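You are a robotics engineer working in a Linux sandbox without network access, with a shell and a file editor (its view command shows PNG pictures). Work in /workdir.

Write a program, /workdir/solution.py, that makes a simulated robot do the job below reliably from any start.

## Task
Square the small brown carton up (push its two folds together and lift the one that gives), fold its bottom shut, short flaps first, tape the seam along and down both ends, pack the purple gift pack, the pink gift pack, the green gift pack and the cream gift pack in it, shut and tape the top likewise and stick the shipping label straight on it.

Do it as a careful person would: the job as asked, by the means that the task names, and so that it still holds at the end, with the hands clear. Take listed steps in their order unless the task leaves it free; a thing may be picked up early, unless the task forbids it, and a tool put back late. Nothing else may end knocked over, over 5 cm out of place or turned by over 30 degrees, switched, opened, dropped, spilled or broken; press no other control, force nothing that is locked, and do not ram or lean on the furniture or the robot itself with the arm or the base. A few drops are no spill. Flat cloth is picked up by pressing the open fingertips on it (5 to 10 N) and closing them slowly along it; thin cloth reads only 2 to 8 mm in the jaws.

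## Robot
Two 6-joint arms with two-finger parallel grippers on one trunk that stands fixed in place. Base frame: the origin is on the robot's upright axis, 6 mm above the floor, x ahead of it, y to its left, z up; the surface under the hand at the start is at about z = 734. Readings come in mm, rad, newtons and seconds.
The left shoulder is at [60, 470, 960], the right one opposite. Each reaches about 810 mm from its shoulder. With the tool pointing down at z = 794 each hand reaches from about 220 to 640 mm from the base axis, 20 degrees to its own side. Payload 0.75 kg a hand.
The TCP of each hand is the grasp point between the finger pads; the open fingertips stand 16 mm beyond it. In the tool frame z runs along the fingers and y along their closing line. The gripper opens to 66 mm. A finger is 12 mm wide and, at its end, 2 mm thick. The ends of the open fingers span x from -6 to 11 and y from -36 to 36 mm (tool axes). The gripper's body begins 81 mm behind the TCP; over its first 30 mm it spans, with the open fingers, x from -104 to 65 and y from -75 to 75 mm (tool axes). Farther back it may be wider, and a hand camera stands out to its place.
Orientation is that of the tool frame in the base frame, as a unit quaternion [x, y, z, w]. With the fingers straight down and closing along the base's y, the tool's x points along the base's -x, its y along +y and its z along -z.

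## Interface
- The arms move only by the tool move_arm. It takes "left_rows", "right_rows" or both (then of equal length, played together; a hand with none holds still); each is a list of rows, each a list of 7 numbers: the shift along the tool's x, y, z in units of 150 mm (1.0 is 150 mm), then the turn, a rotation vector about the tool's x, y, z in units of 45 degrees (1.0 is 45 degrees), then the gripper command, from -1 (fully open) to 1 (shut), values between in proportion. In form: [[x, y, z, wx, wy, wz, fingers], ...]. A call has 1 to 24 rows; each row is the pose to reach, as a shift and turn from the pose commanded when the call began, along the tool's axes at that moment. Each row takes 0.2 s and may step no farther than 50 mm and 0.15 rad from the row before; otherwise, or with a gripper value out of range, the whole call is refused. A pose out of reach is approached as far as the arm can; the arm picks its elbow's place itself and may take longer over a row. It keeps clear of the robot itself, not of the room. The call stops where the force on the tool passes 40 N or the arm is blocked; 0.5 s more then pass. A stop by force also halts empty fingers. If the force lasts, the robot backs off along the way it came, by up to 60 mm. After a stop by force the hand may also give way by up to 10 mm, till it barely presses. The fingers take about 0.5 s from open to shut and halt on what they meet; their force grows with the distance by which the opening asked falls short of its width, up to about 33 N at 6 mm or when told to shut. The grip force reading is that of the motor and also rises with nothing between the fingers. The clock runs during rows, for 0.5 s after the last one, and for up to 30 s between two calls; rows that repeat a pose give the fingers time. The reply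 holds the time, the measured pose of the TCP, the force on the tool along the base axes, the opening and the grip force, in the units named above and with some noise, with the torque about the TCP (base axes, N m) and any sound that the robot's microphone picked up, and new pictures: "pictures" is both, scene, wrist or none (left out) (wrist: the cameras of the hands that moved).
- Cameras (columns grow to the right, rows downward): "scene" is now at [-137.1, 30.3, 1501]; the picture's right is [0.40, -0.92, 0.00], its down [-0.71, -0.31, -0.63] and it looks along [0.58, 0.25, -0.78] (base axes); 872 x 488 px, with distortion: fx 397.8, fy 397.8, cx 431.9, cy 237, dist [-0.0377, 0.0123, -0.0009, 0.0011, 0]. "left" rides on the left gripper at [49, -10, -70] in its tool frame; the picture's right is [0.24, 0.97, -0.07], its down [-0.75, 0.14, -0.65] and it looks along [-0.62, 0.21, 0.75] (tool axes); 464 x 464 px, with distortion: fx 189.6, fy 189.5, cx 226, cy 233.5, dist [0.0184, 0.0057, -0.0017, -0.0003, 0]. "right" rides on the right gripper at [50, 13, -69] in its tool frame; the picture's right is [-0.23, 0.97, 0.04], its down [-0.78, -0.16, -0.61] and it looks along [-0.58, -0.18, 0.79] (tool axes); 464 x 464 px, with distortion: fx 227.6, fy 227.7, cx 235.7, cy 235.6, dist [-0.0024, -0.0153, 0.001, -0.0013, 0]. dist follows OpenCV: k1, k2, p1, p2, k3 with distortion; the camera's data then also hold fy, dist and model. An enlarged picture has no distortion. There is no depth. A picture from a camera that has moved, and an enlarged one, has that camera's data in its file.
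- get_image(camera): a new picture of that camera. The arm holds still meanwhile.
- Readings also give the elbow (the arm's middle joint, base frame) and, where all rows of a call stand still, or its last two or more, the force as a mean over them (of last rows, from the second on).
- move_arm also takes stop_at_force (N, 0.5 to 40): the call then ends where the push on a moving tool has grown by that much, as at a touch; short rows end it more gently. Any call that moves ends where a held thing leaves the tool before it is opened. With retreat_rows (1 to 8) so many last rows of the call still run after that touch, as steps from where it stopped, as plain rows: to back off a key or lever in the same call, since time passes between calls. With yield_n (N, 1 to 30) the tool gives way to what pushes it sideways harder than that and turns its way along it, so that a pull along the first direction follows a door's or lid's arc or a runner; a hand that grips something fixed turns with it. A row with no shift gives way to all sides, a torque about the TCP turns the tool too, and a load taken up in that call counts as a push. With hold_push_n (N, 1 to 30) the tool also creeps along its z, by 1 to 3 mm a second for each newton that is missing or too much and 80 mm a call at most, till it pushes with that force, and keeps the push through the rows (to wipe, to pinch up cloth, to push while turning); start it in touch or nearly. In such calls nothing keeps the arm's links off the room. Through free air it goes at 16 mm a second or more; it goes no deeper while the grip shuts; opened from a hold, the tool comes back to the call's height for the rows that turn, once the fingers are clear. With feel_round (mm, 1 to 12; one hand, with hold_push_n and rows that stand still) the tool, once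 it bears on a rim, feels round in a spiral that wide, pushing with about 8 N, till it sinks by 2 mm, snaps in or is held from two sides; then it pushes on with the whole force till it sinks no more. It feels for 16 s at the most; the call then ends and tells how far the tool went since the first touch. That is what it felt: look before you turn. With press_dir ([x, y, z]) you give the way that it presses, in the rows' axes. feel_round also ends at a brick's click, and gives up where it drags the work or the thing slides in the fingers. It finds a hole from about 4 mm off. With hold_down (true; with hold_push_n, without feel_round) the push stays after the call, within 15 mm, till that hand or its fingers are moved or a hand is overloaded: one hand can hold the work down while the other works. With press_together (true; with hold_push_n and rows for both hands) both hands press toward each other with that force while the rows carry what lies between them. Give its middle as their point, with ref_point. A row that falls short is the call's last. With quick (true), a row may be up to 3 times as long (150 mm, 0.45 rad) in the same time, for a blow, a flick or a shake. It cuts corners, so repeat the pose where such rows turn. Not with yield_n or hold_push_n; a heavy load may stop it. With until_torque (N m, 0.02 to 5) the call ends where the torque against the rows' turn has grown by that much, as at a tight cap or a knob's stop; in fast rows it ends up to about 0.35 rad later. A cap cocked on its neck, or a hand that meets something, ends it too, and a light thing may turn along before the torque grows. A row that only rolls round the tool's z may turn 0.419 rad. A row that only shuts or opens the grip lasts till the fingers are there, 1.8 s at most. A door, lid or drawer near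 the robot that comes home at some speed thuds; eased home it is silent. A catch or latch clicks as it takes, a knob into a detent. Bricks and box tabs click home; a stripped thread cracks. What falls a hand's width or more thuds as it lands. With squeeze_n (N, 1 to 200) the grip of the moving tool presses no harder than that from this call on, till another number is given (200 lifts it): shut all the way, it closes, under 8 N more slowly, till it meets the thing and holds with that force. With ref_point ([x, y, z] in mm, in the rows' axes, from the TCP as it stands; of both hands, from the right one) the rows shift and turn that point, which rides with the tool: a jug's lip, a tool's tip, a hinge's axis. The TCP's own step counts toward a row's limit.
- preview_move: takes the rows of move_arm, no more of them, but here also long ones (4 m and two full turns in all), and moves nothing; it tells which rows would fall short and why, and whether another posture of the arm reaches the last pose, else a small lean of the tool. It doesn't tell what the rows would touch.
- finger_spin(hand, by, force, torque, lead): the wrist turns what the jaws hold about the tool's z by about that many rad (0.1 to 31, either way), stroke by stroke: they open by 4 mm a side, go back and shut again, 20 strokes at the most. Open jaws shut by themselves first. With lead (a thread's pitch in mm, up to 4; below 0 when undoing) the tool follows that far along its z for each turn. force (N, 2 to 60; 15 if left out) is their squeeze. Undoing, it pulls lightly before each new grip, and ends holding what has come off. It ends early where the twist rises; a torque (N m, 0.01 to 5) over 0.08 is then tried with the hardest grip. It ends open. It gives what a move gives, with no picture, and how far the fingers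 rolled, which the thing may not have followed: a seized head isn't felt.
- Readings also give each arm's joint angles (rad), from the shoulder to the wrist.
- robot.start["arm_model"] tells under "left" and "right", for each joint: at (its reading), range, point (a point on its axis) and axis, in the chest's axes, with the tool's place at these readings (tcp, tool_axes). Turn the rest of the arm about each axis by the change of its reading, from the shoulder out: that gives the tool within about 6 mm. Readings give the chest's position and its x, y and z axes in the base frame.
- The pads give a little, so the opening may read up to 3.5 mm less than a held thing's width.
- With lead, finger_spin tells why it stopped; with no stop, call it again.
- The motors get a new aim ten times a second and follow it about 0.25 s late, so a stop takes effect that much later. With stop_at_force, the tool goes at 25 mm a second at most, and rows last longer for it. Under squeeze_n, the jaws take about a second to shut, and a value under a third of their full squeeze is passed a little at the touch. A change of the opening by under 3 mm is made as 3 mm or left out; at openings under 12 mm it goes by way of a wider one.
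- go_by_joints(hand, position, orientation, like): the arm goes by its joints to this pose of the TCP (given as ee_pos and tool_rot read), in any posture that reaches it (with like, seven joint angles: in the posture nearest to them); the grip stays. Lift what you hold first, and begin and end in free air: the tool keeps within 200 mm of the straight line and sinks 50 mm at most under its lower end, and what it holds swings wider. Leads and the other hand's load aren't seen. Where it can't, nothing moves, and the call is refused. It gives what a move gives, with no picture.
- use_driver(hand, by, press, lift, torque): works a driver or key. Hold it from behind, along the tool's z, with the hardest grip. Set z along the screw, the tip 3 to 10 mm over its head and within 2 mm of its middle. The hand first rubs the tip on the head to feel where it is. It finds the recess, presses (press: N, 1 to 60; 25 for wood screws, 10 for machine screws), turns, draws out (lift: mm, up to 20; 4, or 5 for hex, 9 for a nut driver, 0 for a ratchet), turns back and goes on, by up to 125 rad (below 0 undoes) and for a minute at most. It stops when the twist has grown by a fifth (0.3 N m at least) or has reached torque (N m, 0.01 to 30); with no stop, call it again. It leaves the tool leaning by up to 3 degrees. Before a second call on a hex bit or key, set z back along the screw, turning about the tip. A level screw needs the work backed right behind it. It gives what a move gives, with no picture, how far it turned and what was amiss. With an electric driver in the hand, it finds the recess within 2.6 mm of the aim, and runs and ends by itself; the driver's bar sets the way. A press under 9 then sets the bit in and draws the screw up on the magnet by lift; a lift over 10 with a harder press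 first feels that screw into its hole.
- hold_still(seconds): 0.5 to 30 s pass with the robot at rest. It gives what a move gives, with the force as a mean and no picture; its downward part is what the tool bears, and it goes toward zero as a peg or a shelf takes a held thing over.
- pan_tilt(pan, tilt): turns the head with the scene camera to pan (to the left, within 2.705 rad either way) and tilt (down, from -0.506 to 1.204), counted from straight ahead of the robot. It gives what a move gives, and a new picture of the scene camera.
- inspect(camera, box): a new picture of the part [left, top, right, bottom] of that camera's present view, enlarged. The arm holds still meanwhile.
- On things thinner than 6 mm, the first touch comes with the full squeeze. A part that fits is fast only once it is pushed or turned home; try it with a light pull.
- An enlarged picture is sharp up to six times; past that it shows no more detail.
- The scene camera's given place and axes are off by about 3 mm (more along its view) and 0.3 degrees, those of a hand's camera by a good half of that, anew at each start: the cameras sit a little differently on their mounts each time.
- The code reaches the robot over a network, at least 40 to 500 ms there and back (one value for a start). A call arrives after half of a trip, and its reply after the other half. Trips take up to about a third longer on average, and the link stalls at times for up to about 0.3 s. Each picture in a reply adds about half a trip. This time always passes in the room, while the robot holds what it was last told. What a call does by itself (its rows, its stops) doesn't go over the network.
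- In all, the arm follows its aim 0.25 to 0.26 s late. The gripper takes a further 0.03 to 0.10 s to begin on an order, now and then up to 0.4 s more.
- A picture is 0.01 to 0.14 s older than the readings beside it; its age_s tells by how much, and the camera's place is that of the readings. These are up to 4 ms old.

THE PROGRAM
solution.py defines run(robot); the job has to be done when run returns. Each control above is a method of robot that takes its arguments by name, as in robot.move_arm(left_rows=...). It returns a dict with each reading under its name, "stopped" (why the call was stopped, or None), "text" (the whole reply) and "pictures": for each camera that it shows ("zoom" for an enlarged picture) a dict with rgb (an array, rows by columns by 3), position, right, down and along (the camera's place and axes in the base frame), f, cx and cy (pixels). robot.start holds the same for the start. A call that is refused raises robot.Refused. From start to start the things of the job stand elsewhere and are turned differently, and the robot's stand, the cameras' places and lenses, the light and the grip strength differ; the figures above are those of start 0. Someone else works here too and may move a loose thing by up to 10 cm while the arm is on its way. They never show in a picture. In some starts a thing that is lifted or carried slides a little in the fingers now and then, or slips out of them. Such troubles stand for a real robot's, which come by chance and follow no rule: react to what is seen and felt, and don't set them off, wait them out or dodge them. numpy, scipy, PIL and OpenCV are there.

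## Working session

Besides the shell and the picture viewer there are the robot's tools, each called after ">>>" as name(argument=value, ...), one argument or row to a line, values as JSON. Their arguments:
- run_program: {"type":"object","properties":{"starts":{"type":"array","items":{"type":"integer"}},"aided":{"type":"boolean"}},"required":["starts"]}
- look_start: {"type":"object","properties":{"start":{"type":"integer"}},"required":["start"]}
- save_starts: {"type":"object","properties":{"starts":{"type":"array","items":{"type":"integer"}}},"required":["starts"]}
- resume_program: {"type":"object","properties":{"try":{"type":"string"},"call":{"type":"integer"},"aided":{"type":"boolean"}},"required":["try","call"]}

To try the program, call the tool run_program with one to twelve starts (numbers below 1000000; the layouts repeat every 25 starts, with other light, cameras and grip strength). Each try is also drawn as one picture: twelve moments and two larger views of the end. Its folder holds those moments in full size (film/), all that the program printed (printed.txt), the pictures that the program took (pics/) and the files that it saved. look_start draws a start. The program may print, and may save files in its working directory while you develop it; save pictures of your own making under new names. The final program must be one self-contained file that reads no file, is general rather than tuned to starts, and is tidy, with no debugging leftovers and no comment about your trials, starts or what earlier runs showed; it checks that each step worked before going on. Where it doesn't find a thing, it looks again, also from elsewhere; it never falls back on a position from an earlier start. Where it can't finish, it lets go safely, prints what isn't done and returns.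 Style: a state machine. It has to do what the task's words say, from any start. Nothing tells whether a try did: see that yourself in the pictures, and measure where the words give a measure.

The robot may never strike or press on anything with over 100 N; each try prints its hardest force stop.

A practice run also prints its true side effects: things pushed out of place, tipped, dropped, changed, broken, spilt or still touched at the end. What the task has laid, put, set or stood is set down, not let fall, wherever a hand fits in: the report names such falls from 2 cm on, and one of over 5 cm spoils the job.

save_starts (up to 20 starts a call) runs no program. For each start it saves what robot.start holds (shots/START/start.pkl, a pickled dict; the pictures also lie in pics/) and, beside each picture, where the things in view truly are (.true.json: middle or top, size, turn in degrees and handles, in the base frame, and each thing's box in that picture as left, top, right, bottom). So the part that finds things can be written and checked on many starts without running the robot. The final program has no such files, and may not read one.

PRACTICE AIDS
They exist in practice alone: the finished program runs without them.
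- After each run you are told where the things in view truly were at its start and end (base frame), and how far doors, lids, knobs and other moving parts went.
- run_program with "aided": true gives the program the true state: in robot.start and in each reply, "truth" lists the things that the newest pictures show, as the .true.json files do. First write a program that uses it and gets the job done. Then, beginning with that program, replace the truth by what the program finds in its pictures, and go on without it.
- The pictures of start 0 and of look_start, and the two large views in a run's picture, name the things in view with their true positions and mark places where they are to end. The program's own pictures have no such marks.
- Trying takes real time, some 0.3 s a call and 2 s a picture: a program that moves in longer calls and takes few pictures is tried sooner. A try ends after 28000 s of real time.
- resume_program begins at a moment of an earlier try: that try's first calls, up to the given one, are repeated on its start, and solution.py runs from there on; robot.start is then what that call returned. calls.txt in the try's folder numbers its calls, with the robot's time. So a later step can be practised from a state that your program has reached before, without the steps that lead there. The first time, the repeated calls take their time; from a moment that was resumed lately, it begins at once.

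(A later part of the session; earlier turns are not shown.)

```bash
cd /workdir && ls && cat src/a_geometry.py src/b_arms.py
```

```text
dev
pics
runs
shots
solution.py
src
start0
tools
v
import math
import re

import cv2
import numpy as np
from scipy import ndimage
from scipy.optimize import least_squares
from scipy.spatial.transform import Rotation

X, Y, Z = np.eye(3)
OPEN, SHUT = -1.0, 1.0


# ---------------------------------------------------------------- geometry

def vec(*values):
    return np.array(values, float)


def unit(v):
    v = np.asarray(v, float)
    return v / np.linalg.norm(v, axis=-1, keepdims=True)


def cos(degrees):
    return math.cos(math.radians(degrees))


def sin(degrees):
    return math.sin(math.radians(degrees))


def heading(v):
    return math.degrees(math.atan2(v[1], v[0]))


def wrapped(angle, period=360.0):
    return (angle + period / 2) % period - period / 2


def turn(axis, degrees):
    return from_rotvec(unit(axis) * math.radians(degrees))


def from_rotvec(v):
    return cv2.Rodrigues(np.asarray(v, float))[0]


def rotvec(matrix):
    return Rotation.from_matrix(matrix).as_rotvec()


def aim(z, x=None, y=None):
    """Axes with the given z, and with x or y as near as can be to the given one."""
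    z = unit(z)
    if x is None:
        x = np.cross(y, z)
    x = unit(x - z * (z @ x))
    return np.column_stack([x, np.cross(z, x), z])


class Pose:
    """A frame: its origin p (mm) and its axes, the columns of R."""

    def __init__(self, p=(0, 0, 0), R=None):
        self.p = np.array(p, float)
        self.R = np.eye(3) if R is None else np.array(R, float)

    @staticmethod
    def placing(local, at, R):
        """The frame with axes R whose point `local` lies at `at`."""
        return Pose(at - R @ np.asarray(local, float), R)

    def __matmul__(self, other):
        if isinstance(other, Pose):
            return Pose(self.p + self.R @ other.p, self.R @ other.R)
        return np.asarray(other, float) @ self.R.T + self.p

    def inverse(self):
        return Pose(-self.R.T @ self.p, self.R.T)

    def shifted(self, by):
        return Pose(self.p + by, self.R)

    def turned(self, axis, degrees, about=None):
        about = self.p if about is None else about
        R = turn(axis, degrees)
        return Pose(about + R @ (self.p - about), R @ self.R)

    def toward(self, other, part):
        return Pose(self.p + part * (other.p - self.p),
                    self.R @ from_rotvec(part * rotvec(self.R.T @ other.R)))

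    def gap(self, other):
        """Distance (mm) and angle (rad) to another frame."""
        return np.linalg.norm(other.p - self.p), np.linalg.norm(rotvec(self.R.T @ other.R))


# ---------------------------------------------------------------- arms

class Trouble(Exception):
    """A step did not work."""


class Arm:
    """One arm: its kinematics, the zero errors and the lag of its joints, and its commanded pose."""

    UPPER, FORE, HAND, CROOK = 305.8, 300.0, 199.7, 0.1959
    LOW = vec(-3.05, -1.81, 0.22, -3.05, -1.83, -3.05)
    HIGH = vec(3.05, 1.22, 3.10, 3.05, 2.19, 3.05)
    LAG = vec(0.004, 0.019, 0.009, 0.005, 0.007, 0.007)
    SAG = vec(0.0, 0.006, 0.002, 0.0, 0.0, 0.0)

    def __init__(self, side, reply):
        self.side = side
        sign = -1.0 if side == "left" else 1.0
        self.signs = vec(sign, 1, 1, sign, 1, sign)
        self.shoulder = vec(60, -470 * sign, 960)
        self.lead_up, self.lead_down = self.LAG - self.SAG, -self.LAG - self.SAG
        self.zero = np.zeros(6)
        self.grip = OPEN
        self.read(reply)
        self.command = self.reading

    def read(self, reply):
        quaternion = reply[self.side + "_tool_rot"]
        self.reading = Pose(reply[self.side + "_ee_pos"], Rotation.from_quat(quaternion).as_matrix())
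        self.motors = self.solve(self.reading, np.delete(reply[self.side + "_joint angles"], 2))
        self.force = np.array(reply[self.side + "_force"])
        self.width = reply[self.side + "_width"]

    @property
    def joints(self):
        return self.motors + self.zero

    @property
    def pose(self):
        return self.forward(self.joints)

    def forward(self, joints):
        q = joints * self.signs
        waist = from_rotvec(Z * q[0])
        upper = waist @ from_rotvec(Y * (q[1] + self.CROOK))
        fore = waist @ from_rotvec(Y * (q[1] + q[2]))
        R = fore @ from_rotvec(Z * q[3]) @ from_rotvec(Y * q[4]) @ from_rotvec(Z * q[5])
        return Pose(self.shoulder + self.UPPER * upper[:, 2] + self.FORE * fore[:, 2] + self.HAND * R[:, 2], R)

    def postures(self, pose):
        """The joint angles for a pose, with the wrist bent either way."""
        w = pose.p - self.HAND * pose.R[:, 2] - self.shoulder
        a, b = self.UPPER, self.FORE
        bend = math.acos(np.clip((w @ w - a * a - b * b) / (2 * a * b), -1, 1))
        lean = math.atan2(math.hypot(w[0], w[1]), w[2]) - math.atan2(b * math.sin(bend), a + b * math.cos(bend))
        base = [math.atan2(w[1], w[0]), lean - self.CROOK, bend + self.CROOK]
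        M = (from_rotvec(Z * base[0]) @ from_rotvec(Y * (lean + bend))).T @ pose.R
        wrist = vec(math.atan2(M[1, 2], M[0, 2]), math.acos(np.clip(M[2, 2], -1, 1)), math.atan2(M[2, 1], -M[2, 0]))
        flipped = wrapped(vec(wrist[0] + math.pi, -wrist[1], wrist[2] + math.pi), 2 * math.pi)
        return [np.r_[base, q] * self.signs for q in (wrist, flipped)]

    def solve(self, pose, near):
        """The joint angles for a pose, in the posture nearest to `near`."""
        both = [near + wrapped(q - near, 2 * math.pi) for q in self.postures(pose)]
        return min(both, key=lambda q: np.abs(q - near).sum())

    def leeway(self, way, joints):
        """How far (rad) the joints stay from their ends on a way that begins with these angles."""
        track = [joints]
        for a, b in zip(way, way[1:]):
            count = math.ceil((np.array(a.gap(b)) / (30.0, 0.12)).max())
            for k in range(count):
                track.append(self.solve(a.toward(b, (k + 1) / count), track[-1]))
        track = np.array(track) - self.zero
        jerk = np.abs(np.diff(track, axis=0)).max(initial=0.0)
        return min((track - self.LOW).min(), (self.HIGH - track).min(), 0.9 - jerk)

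    def best(self, ways):
        """Of several ways, the one that suits the arm best, the posture to begin in, and its leeway."""
        options = [(way, q, self.leeway(way, q)) for way in ways for q in self.postures(way[0])]
        return max(options, key=lambda o: min(o[2], 0.25) - 0.01 * np.abs(o[1] - self.joints).sum())

    def commands(self, poses):
        """Poses to command so that the lagging joints pass through the given ones."""
        q = self.joints
        lead = self.solve(self.command, self.motors) - self.motors
        out = []
        for pose in poses:
            step = self.solve(pose, q) - q
            q = q + step
            full = np.where(step > 0, self.lead_up, self.lead_down)
            span = np.where((full - lead) * step > 0, 0.004, 0.05)
            lead = lead + (full - lead) * (1 - np.exp(-np.abs(step) / span))
            out.append(self.forward(q - self.zero + lead))
        return out

    def rows(self, commands):
        back = self.command.inverse()
        steps = [back @ pose for pose in commands]
        return [[*(s.p / 150).tolist(), *(rotvec(s.R) / (math.pi / 4)).tolist(), float(self.grip)] for s in steps]

    def halted(self, why, commands):
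        """Work out what is commanded after a stop."""
        row = re.search(r"in row (\d+)", why)
        self.command = self.reading
        if row and "row's line" in why and len(commands) > 1:
            k = min(int(row.group(1)), len(commands) - 1)
            along = commands[k].p - commands[k - 1].p
            part = (self.reading.p - commands[k].p) @ along / max(along @ along, 1e-6)
            self.command = commands[k].shifted(part * along)


class Rig:
    """The robot's controls, in terms of poses in the base frame."""

    def __init__(self, robot):
        self.robot = robot
        self.left, self.right = Arm("left", robot.start), Arm("right", robot.start)
        self.arms = {"left": self.left, "right": self.right}
        self.scene = robot.start["pictures"].get("scene")

    def call(self, name, **arguments):
        reply = getattr(self.robot, name)(**arguments)
        if "left_ee_pos" in reply:
            self.left.read(reply)
            self.right.read(reply)
        self.scene = reply.get("pictures", {}).get("scene", self.scene)
        return reply

    def move(self, ways, mm=35.0, rad=0.12, grip=None, **options):
        """Move arms through their lists of poses, in step. False if the move was stopped."""
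        ways = {arm: [arm.pose] + (way if isinstance(way, list) else [way]) for arm, way in ways.items()}
        tracks = {arm: [] for arm in ways}
        for leg in range(len(next(iter(ways.values()))) - 1):
            gaps = np.array([way[leg].gap(way[leg + 1]) for way in ways.values()])
            count = max(1, math.ceil((gaps / (mm, rad)).max()))
            for arm, way in ways.items():
                tracks[arm] += [way[leg].toward(way[leg + 1], (k + 1) / count) for k in range(count)]
        if grip is not None:
            for arm in ways:
                arm.grip = grip
        return self.play({arm: arm.commands(track) for arm, track in tracks.items()}, **options)

    def play(self, commands, **options):
        """Send commanded poses as rows, split so that no row and no call is too long."""
        last = {arm: arm.command for arm in commands}
        rows = []
        for poses in zip(*commands.values()):
            poses = dict(zip(commands, poses))
            count = math.ceil((np.array([last[a].gap(poses[a]) for a in poses]) / (49.0, 0.147)).max()) or 1
            rows += [{a: last[a].toward(poses[a], (k + 1) / count) for a in poses} for k in range(count)]
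            last = poses
        for first in range(0, len(rows), 24):
            part = rows[first:first + 24]
            arguments = {arm.side + "_rows": arm.rows([row[arm] for row in part]) for arm in commands}
            reply = self.call("move_arm", **arguments, **options)
            if reply["stopped"] or "out of reach" in reply["text"]:
                for arm in self.arms.values():
                    arm.halted(reply["stopped"] or "", [arm.command] + [row[arm] for row in part if arm in row])
                return False
            for arm in commands:
                arm.command = part[-1][arm]
        return True

    def settle(self, goals, within=1.5, tries=3):
        """Correct what is left between the arms and their goals."""
        for _ in range(tries):
            off = {arm: goal for arm, goal in goals.items() if arm.pose.gap(goal)[0] > within}
            if off:
                self.move(off)

    def fingers(self, arm, grip, **options):
        arm.grip = grip
        self.play({arm: [arm.command] * 2}, **options)

    def swing(self, arm, joints):
        """Go by the joints, through free air."""
        pose = arm.forward(joints - arm.zero)
        reply = self.call("go_by_joints", hand=arm.side, position=pose.p.tolist(),
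                          orientation=Rotation.from_matrix(pose.R).as_quat().tolist(),
                          like=np.insert(joints - arm.zero, 2, 0.0).tolist())
        arm.command = arm.reading if reply["stopped"] else pose

    def begin(self, arm, *ways):
        """Swing to the beginning of the way that suits the arm best, and give that way."""
        way, joints, leeway = arm.best(ways)
        if leeway < 0:
            raise Trouble(f"the {arm.side} hand does not reach there")
        self.swing(arm, joints)
        return way

    def touch(self, arm, by, force=10.0):
        """Go slowly until the tool meets something firm. True if it did."""
        return not self.move({arm: arm.pose.shifted(by)}, mm=3.0, stop_at_force=force)
```

```bash
cd /workdir && cat src/c_vision.py src/d_carton.py dev/h.py
```

```text
# ---------------------------------------------------------------- seeing

def block(pose, size):
    """A cuboid, as the 3 x 4 matrix that maps the cube from -1 to 1 onto it."""
    return np.column_stack([pose.R * np.asarray(size) / 2, pose.p])


def level(x, y, z, yaw=0.0):
    return Pose((x, y, z), turn(Z, yaw))


class View:
    """A picture and the camera that took it."""

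    OPPONENT = np.array([[0.33, 0.34, 0.33], [1.5, -1.5, 0.0], [0.5, 0.5, -1.0]], np.float32)

    def __init__(self, picture, screens=()):
        axes = np.column_stack([picture["right"], picture["down"], picture["along"]])
        self.frame = Pose(picture["position"], axes)
        self.focal = vec(picture["f"], picture.get("fy", picture["f"]))
        self.centre = vec(picture["cx"], picture["cy"])
        self.dist = np.array(picture.get("dist", np.zeros(5)), float)
        self.tones = np.log(picture["rgb"].astype(np.float32) + 12) @ self.OPPONENT.T
        self.size = vec(*self.tones.shape[1::-1])
        self.screens = list(screens)

    def pixels(self, points):
        seen = self.frame.inverse() @ points
        x, y = (np.clip(seen[..., k] / np.maximum(seen[..., 2], 1.0), -1.6, 1.6) for k in (0, 1))
        k1, k2, p1, p2, k3 = self.dist
        r = x * x + y * y
        gain = 1 + r * (k1 + r * (k2 + r * k3))
        bent = [x * gain + 2 * p1 * x * y + p2 * (r + 2 * x * x), y * gain + 2 * p2 * x * y + p1 * (r + 2 * y * y)]
        return np.stack(bent, -1) * self.focal + self.centre

    def holds(self, pixels):
        return np.all((pixels > 4) & (pixels < self.size - 5), axis=-1)

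    def scale(self, points):
        """Pixels to a millimetre at these points."""
        return self.focal[0] / np.maximum((points - self.frame.p) @ self.frame.R[:, 2], 1.0)

    def at(self, pixels, image=None):
        image = self.tones if image is None else image
        flat = pixels.reshape(-1, 2).astype(np.float32)
        padded = np.resize(flat, (len(flat) // 1024 + 1, 1024, 2))
        values = cv2.remap(image, padded, None, cv2.INTER_LINEAR, borderMode=cv2.BORDER_REPLICATE)
        return values.reshape(-1, 3)[:len(flat)].reshape(*pixels.shape[:-1], 3)

    def sees(self, points, blocks=()):
        """Which points lie in the picture with nothing in front of them."""
        free = self.holds(self.pixels(points))
        for solid in [*blocks, *self.screens]:
            back = np.linalg.inv(solid[:, :3]).T
            bound = 1 - 0.4 / np.linalg.norm(solid[:, :3], axis=0)
            start, ray = (points - solid[:, 3]) @ back, (self.frame.p - points) @ back + 1e-9
            ends = np.stack([(-bound - start) / ray, (bound - start) / ray])
            free &= np.maximum(ends.min(0).max(-1), 0) > np.minimum(ends.max(0).min(-1), 1)
        return free

    def strips(self, segments, count):
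        """Pixels along each segment, and the step of one millimetre across it."""
        ends = self.pixels(segments)
        run = ends[..., 1, :] - ends[..., 0, :] + 1e-6
        parts = (np.arange(count)[:, None] + 0.5) / count
        across = unit(run)[..., ::-1] * (1, -1) * self.scale(segments.mean(-2))[..., None]
        return ends[..., :1, :] + parts * run[..., None, :], across

    def contrast(self, segments, blurred, width):
        """From 0 to 1: how plainly the picture has an edge along each segment."""
        along, across = self.strips(segments, 3)
        side = width * across[..., None, :]
        step = np.linalg.norm((self.at(along + side, blurred) - self.at(along - side, blurred)).mean(-2), axis=-1)
        return step / (step + 0.12) * self.holds(along[..., 1, :])

    def edges(self, segments, reach):
        """For each segment the edge within `reach` mm: its pixel, the way across it and its strength."""
        along, across = self.strips(segments, 16)
        offsets = np.linspace(-1, 1, 41) * (reach + 2 / np.linalg.norm(across, axis=-1, keepdims=True))
        profile = self.at(along[:, None] + offsets[:, :, None, None] * across[:, None, None]).mean(2)
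        slope = np.linalg.norm(ndimage.gaussian_filter1d(profile, 2.0, axis=1, order=1, mode="nearest"), axis=-1)
        best = (slope * np.exp(-np.linspace(-1, 1, 41) ** 2)).argmax(1)
        rows = np.arange(len(best))
        for _ in range(4):
            near = np.clip(best[:, None] + (-1, 0, 1), 0, 40)
            best = near[rows, slope[rows[:, None], near].argmax(1)]
        step = 7 * slope[rows, best]
        return along.mean(1) + offsets[rows, best, None] * across, across, step ** 2 / (step ** 2 + 0.05 ** 2)


class Outline:
    """The pieces of some cuboids' edges that a view shows."""

    def __init__(self, view, blocks, piece=24.0):
        owners, ends = [], []
        for index, solid in enumerate(blocks):
            for axis, half in enumerate(np.linalg.norm(solid[:, :3], axis=0)):
                cuts = np.linspace(-1, 1, round(2 * half / piece) + 1)
                for a, b in zip(cuts, cuts[1:]):
                    for corner in ((-1, -1), (-1, 1), (1, -1), (1, 1)):
                        owners.append(index)
                        ends.append([[*np.roll((end, *corner), axis), 1] for end in (a, b)])
        self.owners, self.ends = np.array(owners), np.array(ends)
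        segments = self.of(blocks)
        seen = view.sees(segments.mean(1), blocks)
        sight = unit(segments.mean(1) - view.frame.p)
        seen &= np.abs((unit(segments[:, 1] - segments[:, 0]) * sight).sum(1)) < 0.95
        self.owners, self.ends = self.owners[seen], self.ends[seen]

    def of(self, blocks):
        return np.einsum("kij,kej->kei", np.array(blocks)[self.owners], self.ends)


def search(view, builds, shifts, step):
    """Score each list of cuboids at each shift by how well its edges lie on the picture's."""
    middle = builds[0][0][:, 3] + shifts.mean(0)
    blurred = cv2.GaussianBlur(view.tones, (0, 0), max(0.6, 0.35 * step * view.scale(middle)))
    scores = []
    for blocks in builds:
        segments = Outline(view, blocks, 40.0).of(blocks)
        scores.append(view.contrast(segments + shifts[:, None, None], blurred, 0.7 * step).sum(1) / (len(segments) + 4))
    return np.array(scores)


def grid(reach_x, reach_y, step):
    xs, ys = (np.arange(-round(r / step), round(r / step) + 1) * step for r in (reach_x, reach_y))
    return np.array([(x, y, 0.0) for x in xs for y in ys])


def fit(views, build, guess, spread, reaches=(7.0, 4.0, 2.0, 1.2)):
    """Adjust the numbers that `build` turns into cuboids till their edges lie on those of the pictures.

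    Gives the numbers and, for each cuboid, the share of its edges that were found."""
    numbers = guess = np.array(guess, float)
    for reach in reaches:
        blocks = build(numbers)
        outlines = [(view, Outline(view, blocks)) for view in views]
        found = [(view, line, *view.edges(line.of(blocks), reach)) for view, line in outlines if len(line.owners)]
        if not found:
            return numbers, np.zeros(len(blocks))
        weights = np.concatenate([f[4] for f in found])

        def misses(trial):
            built = build(trial)
            return np.concatenate([((view.pixels(line.of(built)).mean(1) - spot) * across).sum(1) / (across ** 2).sum(1)
                                   for view, line, spot, across, _ in found])

        def costs(trial):
            miss = misses(trial) / (0.35 * reach)
            return np.r_[np.sign(miss) * np.sqrt(weights * np.log1p(miss ** 2)), (trial - guess) / spread]

        numbers = least_squares(costs, numbers, x_scale=spread, max_nfev=8).x
    owners = np.concatenate([f[1].owners for f in found])
    met = weights * (np.abs(misses(numbers)) < 1.0)
    return numbers, np.bincount(owners, met, len(blocks)) / (np.bincount(owners, minlength=len(blocks)) + 1)


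class Carton:
    """The carton's shape. Its frame lies amid the walls, y along the long ones, z toward the upper flaps."""

    LONG, SHORT, CARD, FLAP, SLOT = 240.0, 170.0, 3.5, 86.0, 6.0
    HINGE = {"left": 47.0, "right": 47.0, "front": 50.5, "back": 50.5}

    @staticmethod
    def hinge(frame, side, corner=90.0):
        """The frame of an upper flap's crease: x along it, y inward, z up."""
        across = vec(sin(corner), -cos(corner), 0)
        sign = 1 if side in ("right", "front") else -1
        if side in ("left", "right"):
            middle, inward = -sign * Y * Carton.LONG / 2, sign * np.cross(Z, across)
        else:
            middle, inward = -sign * across * Carton.SHORT / 2, sign * X
        axes = np.column_stack([np.cross(inward, Z), inward, Z])
        return frame @ Pose(middle - inward * Carton.CARD / 2 + Z * Carton.HINGE[side], axes)

    @staticmethod
    def blocks(frame, corner=90.0, upper=(0, 0, 0, 0), lower=0.0):
        """Four walls, four upper flaps and four lower flaps, each in the order of HINGE."""
        walls, uppers, lowers = [], [], []
        for (side, height), fold in zip(Carton.HINGE.items(), upper):
            crease = Carton.hinge(frame, side, corner)
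            width = Carton.SHORT if side in ("left", "right") else Carton.LONG
            size = (width - Carton.SLOT, Carton.CARD, Carton.FLAP)
            out = Pose(Z * Carton.FLAP / 2)
            walls.append(block(crease @ Pose(-Z * height), (width, Carton.CARD, 2 * height)))
            uppers.append(block(crease @ Pose(R=turn(X, -fold)) @ out, size))
            lowers.append(block(crease @ Pose(-2 * Z * height, turn(X, 180 + lower)) @ out, size))
        return walls + uppers + lowers

    @staticmethod
    def lying(x, y, table, yaw, corner):
        """The frame of the carton as it lies on its front wall, whose middle is at x, y."""
        middle = vec(sin(corner), -cos(corner), 0) * Carton.SHORT / 2 + X * Carton.CARD
        return level(x, y, table, yaw) @ Pose(R=aim(-X, y=Y)) @ Pose(middle)

"""development harness: loads src/*.py into one namespace and adds logging and resuming"""
import sys,os,glob,pickle,json
from PIL import Image
for _f in sorted(glob.glob('/workdir/src/*.py')): exec(compile(open(_f).read(),_f,'exec'))
from lib import proj,ray,hit,load
np.set_printoptions(precision=1,suppress=True,linewidth=200)
I=lambda x:str(np.round(x).astype(int).tolist()).replace(' ','')
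class Dev(Rig):
    def __init__(s,robot,resume=None):
        sys.stdout=open('out.txt','w',buffering=1); os.makedirs('my',exist_ok=True); s.full=open('full.txt','w',buffering=1)
        s.n=0; s.T={}; s.new=[]; s.m={}; s.log={}; s.robot=robot
        if resume:
            s.log=pickle.load(open(glob.glob(f'/workdir/runs/{resume[0]}*/log.pkl')[0],'rb')); s.n=resume[1]
            s.log={k:v for k,v in s.log.items() if k<=s.n}; s.__dict__.update(pickle.loads(s.log[s.n]))
        else: Rig.__init__(s,robot)
        for t in robot.start.get('truth') or []: s.T[t['name']]=t
    def save(s):
        d={k:v for k,v in s.__dict__.items() if k not in('robot','log','full','n')}
        d['scene']={k:(v if k!='rgb' else np.broadcast_to(np.uint8(0),v.shape)[:,:,:0]) for k,v in s.scene.items()}
        s.log[s.n]=pickle.dumps(d)
    def end(s): s.save(); pickle.dump(s.log,open('log.pkl','wb'))
    def line(s,a):
        return f"{a.side[0]} p{I(a.pose.p)} e{I(a.reading.p-a.command.p)} F{I(a.force)} w{a.width} q{I(np.degrees(a.joints))}"
    def call(s,name,**k):
        s.save(); r=Rig.call(s,name,**k); s.n+=1
        for n,c in r.get('pictures',{}).items():
            Image.fromarray(c['rgb']).save(f'my/{s.n:03d}_{n}.png',compress_level=1)
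            json.dump({**{a:(b.tolist() if hasattr(b,'tolist') else b) for a,b in c.items() if a!='rgb'},'arms':{a.side:dict(p=a.reading.p.tolist(),R=a.reading.R.tolist(),q=a.joints.tolist(),w=a.width) for a in s.arms.values()},'truth':{t['name']:t for t in r.get('truth') or []}},open(f'my/{s.n:03d}_{n}.json','w'))
        if r.get('pictures'): s.new=r.get('truth') or []
        for t in s.new: s.T[t['name']]=t
        print(f"#{s.n} t={r.get('time_s')} {name}",*[s.line(a) for a in s.arms.values() if a.side+'_rows' in k or k.get('hand')==a.side],file=s.full)
        if name not in('inspect','get_image'):
            ex=[l[:200] for l in r['text'].split('\n') if not l.startswith(('time_s','left_','right_','chest','head pan','left joints allow','right joints allow','stops so far'))]
            if ex:
                print('   !!',ex,file=s.full)
                if not('stop_at_force' in k and len(ex)==1): print(f'#{s.n}   !!',ex)
        return r
    def show(s,tag='',*arms): print(f'#{s.n} {tag}',' | '.join(s.line(a) for a in arms or s.arms.values()))
    def snap(s,P,half=200,key='carton'):
        c=s.scene; u=proj(c,P); h=half*c['f']/np.linalg.norm(np.asarray(P)-c['position']); H,W=c['rgb'].shape[:2]
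        z=s.call('inspect',camera='scene',box=[max(0,int(u[0]-h)),max(0,int(u[1]-h)),min(W-1,int(u[0]+h)),min(H-1,int(u[1]+h))])['pictures']['zoom']
        s.truth(key); return z
    def pic(s,camera): return s.call('get_image',camera=camera)['pictures'][camera]
    def truth(s,key='carton'):
        o=[]
        for t in s.new:
            if any(k in t['name'] for k in key.split('|')) and 'leaflet' not in t['name']:
                n=t['name'].replace('small brown carton','').strip()
                if 'now' in t: o.append(f"{''.join(w[0] for w in n.split())}={t['now']:.0f}")
                elif n!='inside': o.insert(0,f"[{n} {I(t.get('centre',t.get('top')))} yaw {t.get('yaw')} tilt {t.get('tilt')}]")
        if o: print(f'#{s.n} TRUTH',' '.join(sorted(o)))
def dev(f,resume=None):
    def run(robot):
        s=Dev(robot,resume)
        try: f(s)
        except Exception:
            import traceback; print(traceback.format_exc()[-1500:])
        s.end()
    return run
def corners(s):
    """upright, bottom up: folds A,B,C,D at wall mid height, from the truth"""
    t=s.T['small brown carton']; c=vec(*t['centre']); u=-turn(Z,t['yaw'])@X; n=np.cross(u,Z)
    th=[t['now'] if 'back' not in t['name'] else 180-t['now'] for t in s.new if t['name'].endswith('wall')][0]
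    e=170*(-u*cos(th)+n*sin(th)); A=c+120*u; B=c-120*u
    return A,B,B+e,A+e,th
def draw(view,blocks,rgb,col=(0,255,0),sc=1):
    im=rgb if rgb.shape[1]!=view.size[0] else cv2.resize(rgb,None,fx=sc,fy=sc)
    o=Outline(view,blocks,12.)
    for a,b in (view.pixels(o.of(blocks))+.5)*sc-.5:
        b=(a+b)/2; cv2.line(im,tuple(int(v*16) for v in a),tuple(int(v*16) for v in b),col,1,cv2.LINE_AA,4)
    return im
def tile(ims,cols,path='/workdir/v/a.png',sc=1):
    h=max(i.shape[0] for i in ims); w=max(i.shape[1] for i in ims); o=np.zeros((h*((len(ims)-1)//cols+1),w*cols,3),np.uint8)
    for k,i in enumerate(ims): o[k//cols*h:k//cols*h+i.shape[0],k%cols*w:k%cols*w+i.shape[1]]=i
    Image.fromarray(cv2.resize(o,None,fx=sc,fy=sc,interpolation=cv2.INTER_AREA)).save(path)
```

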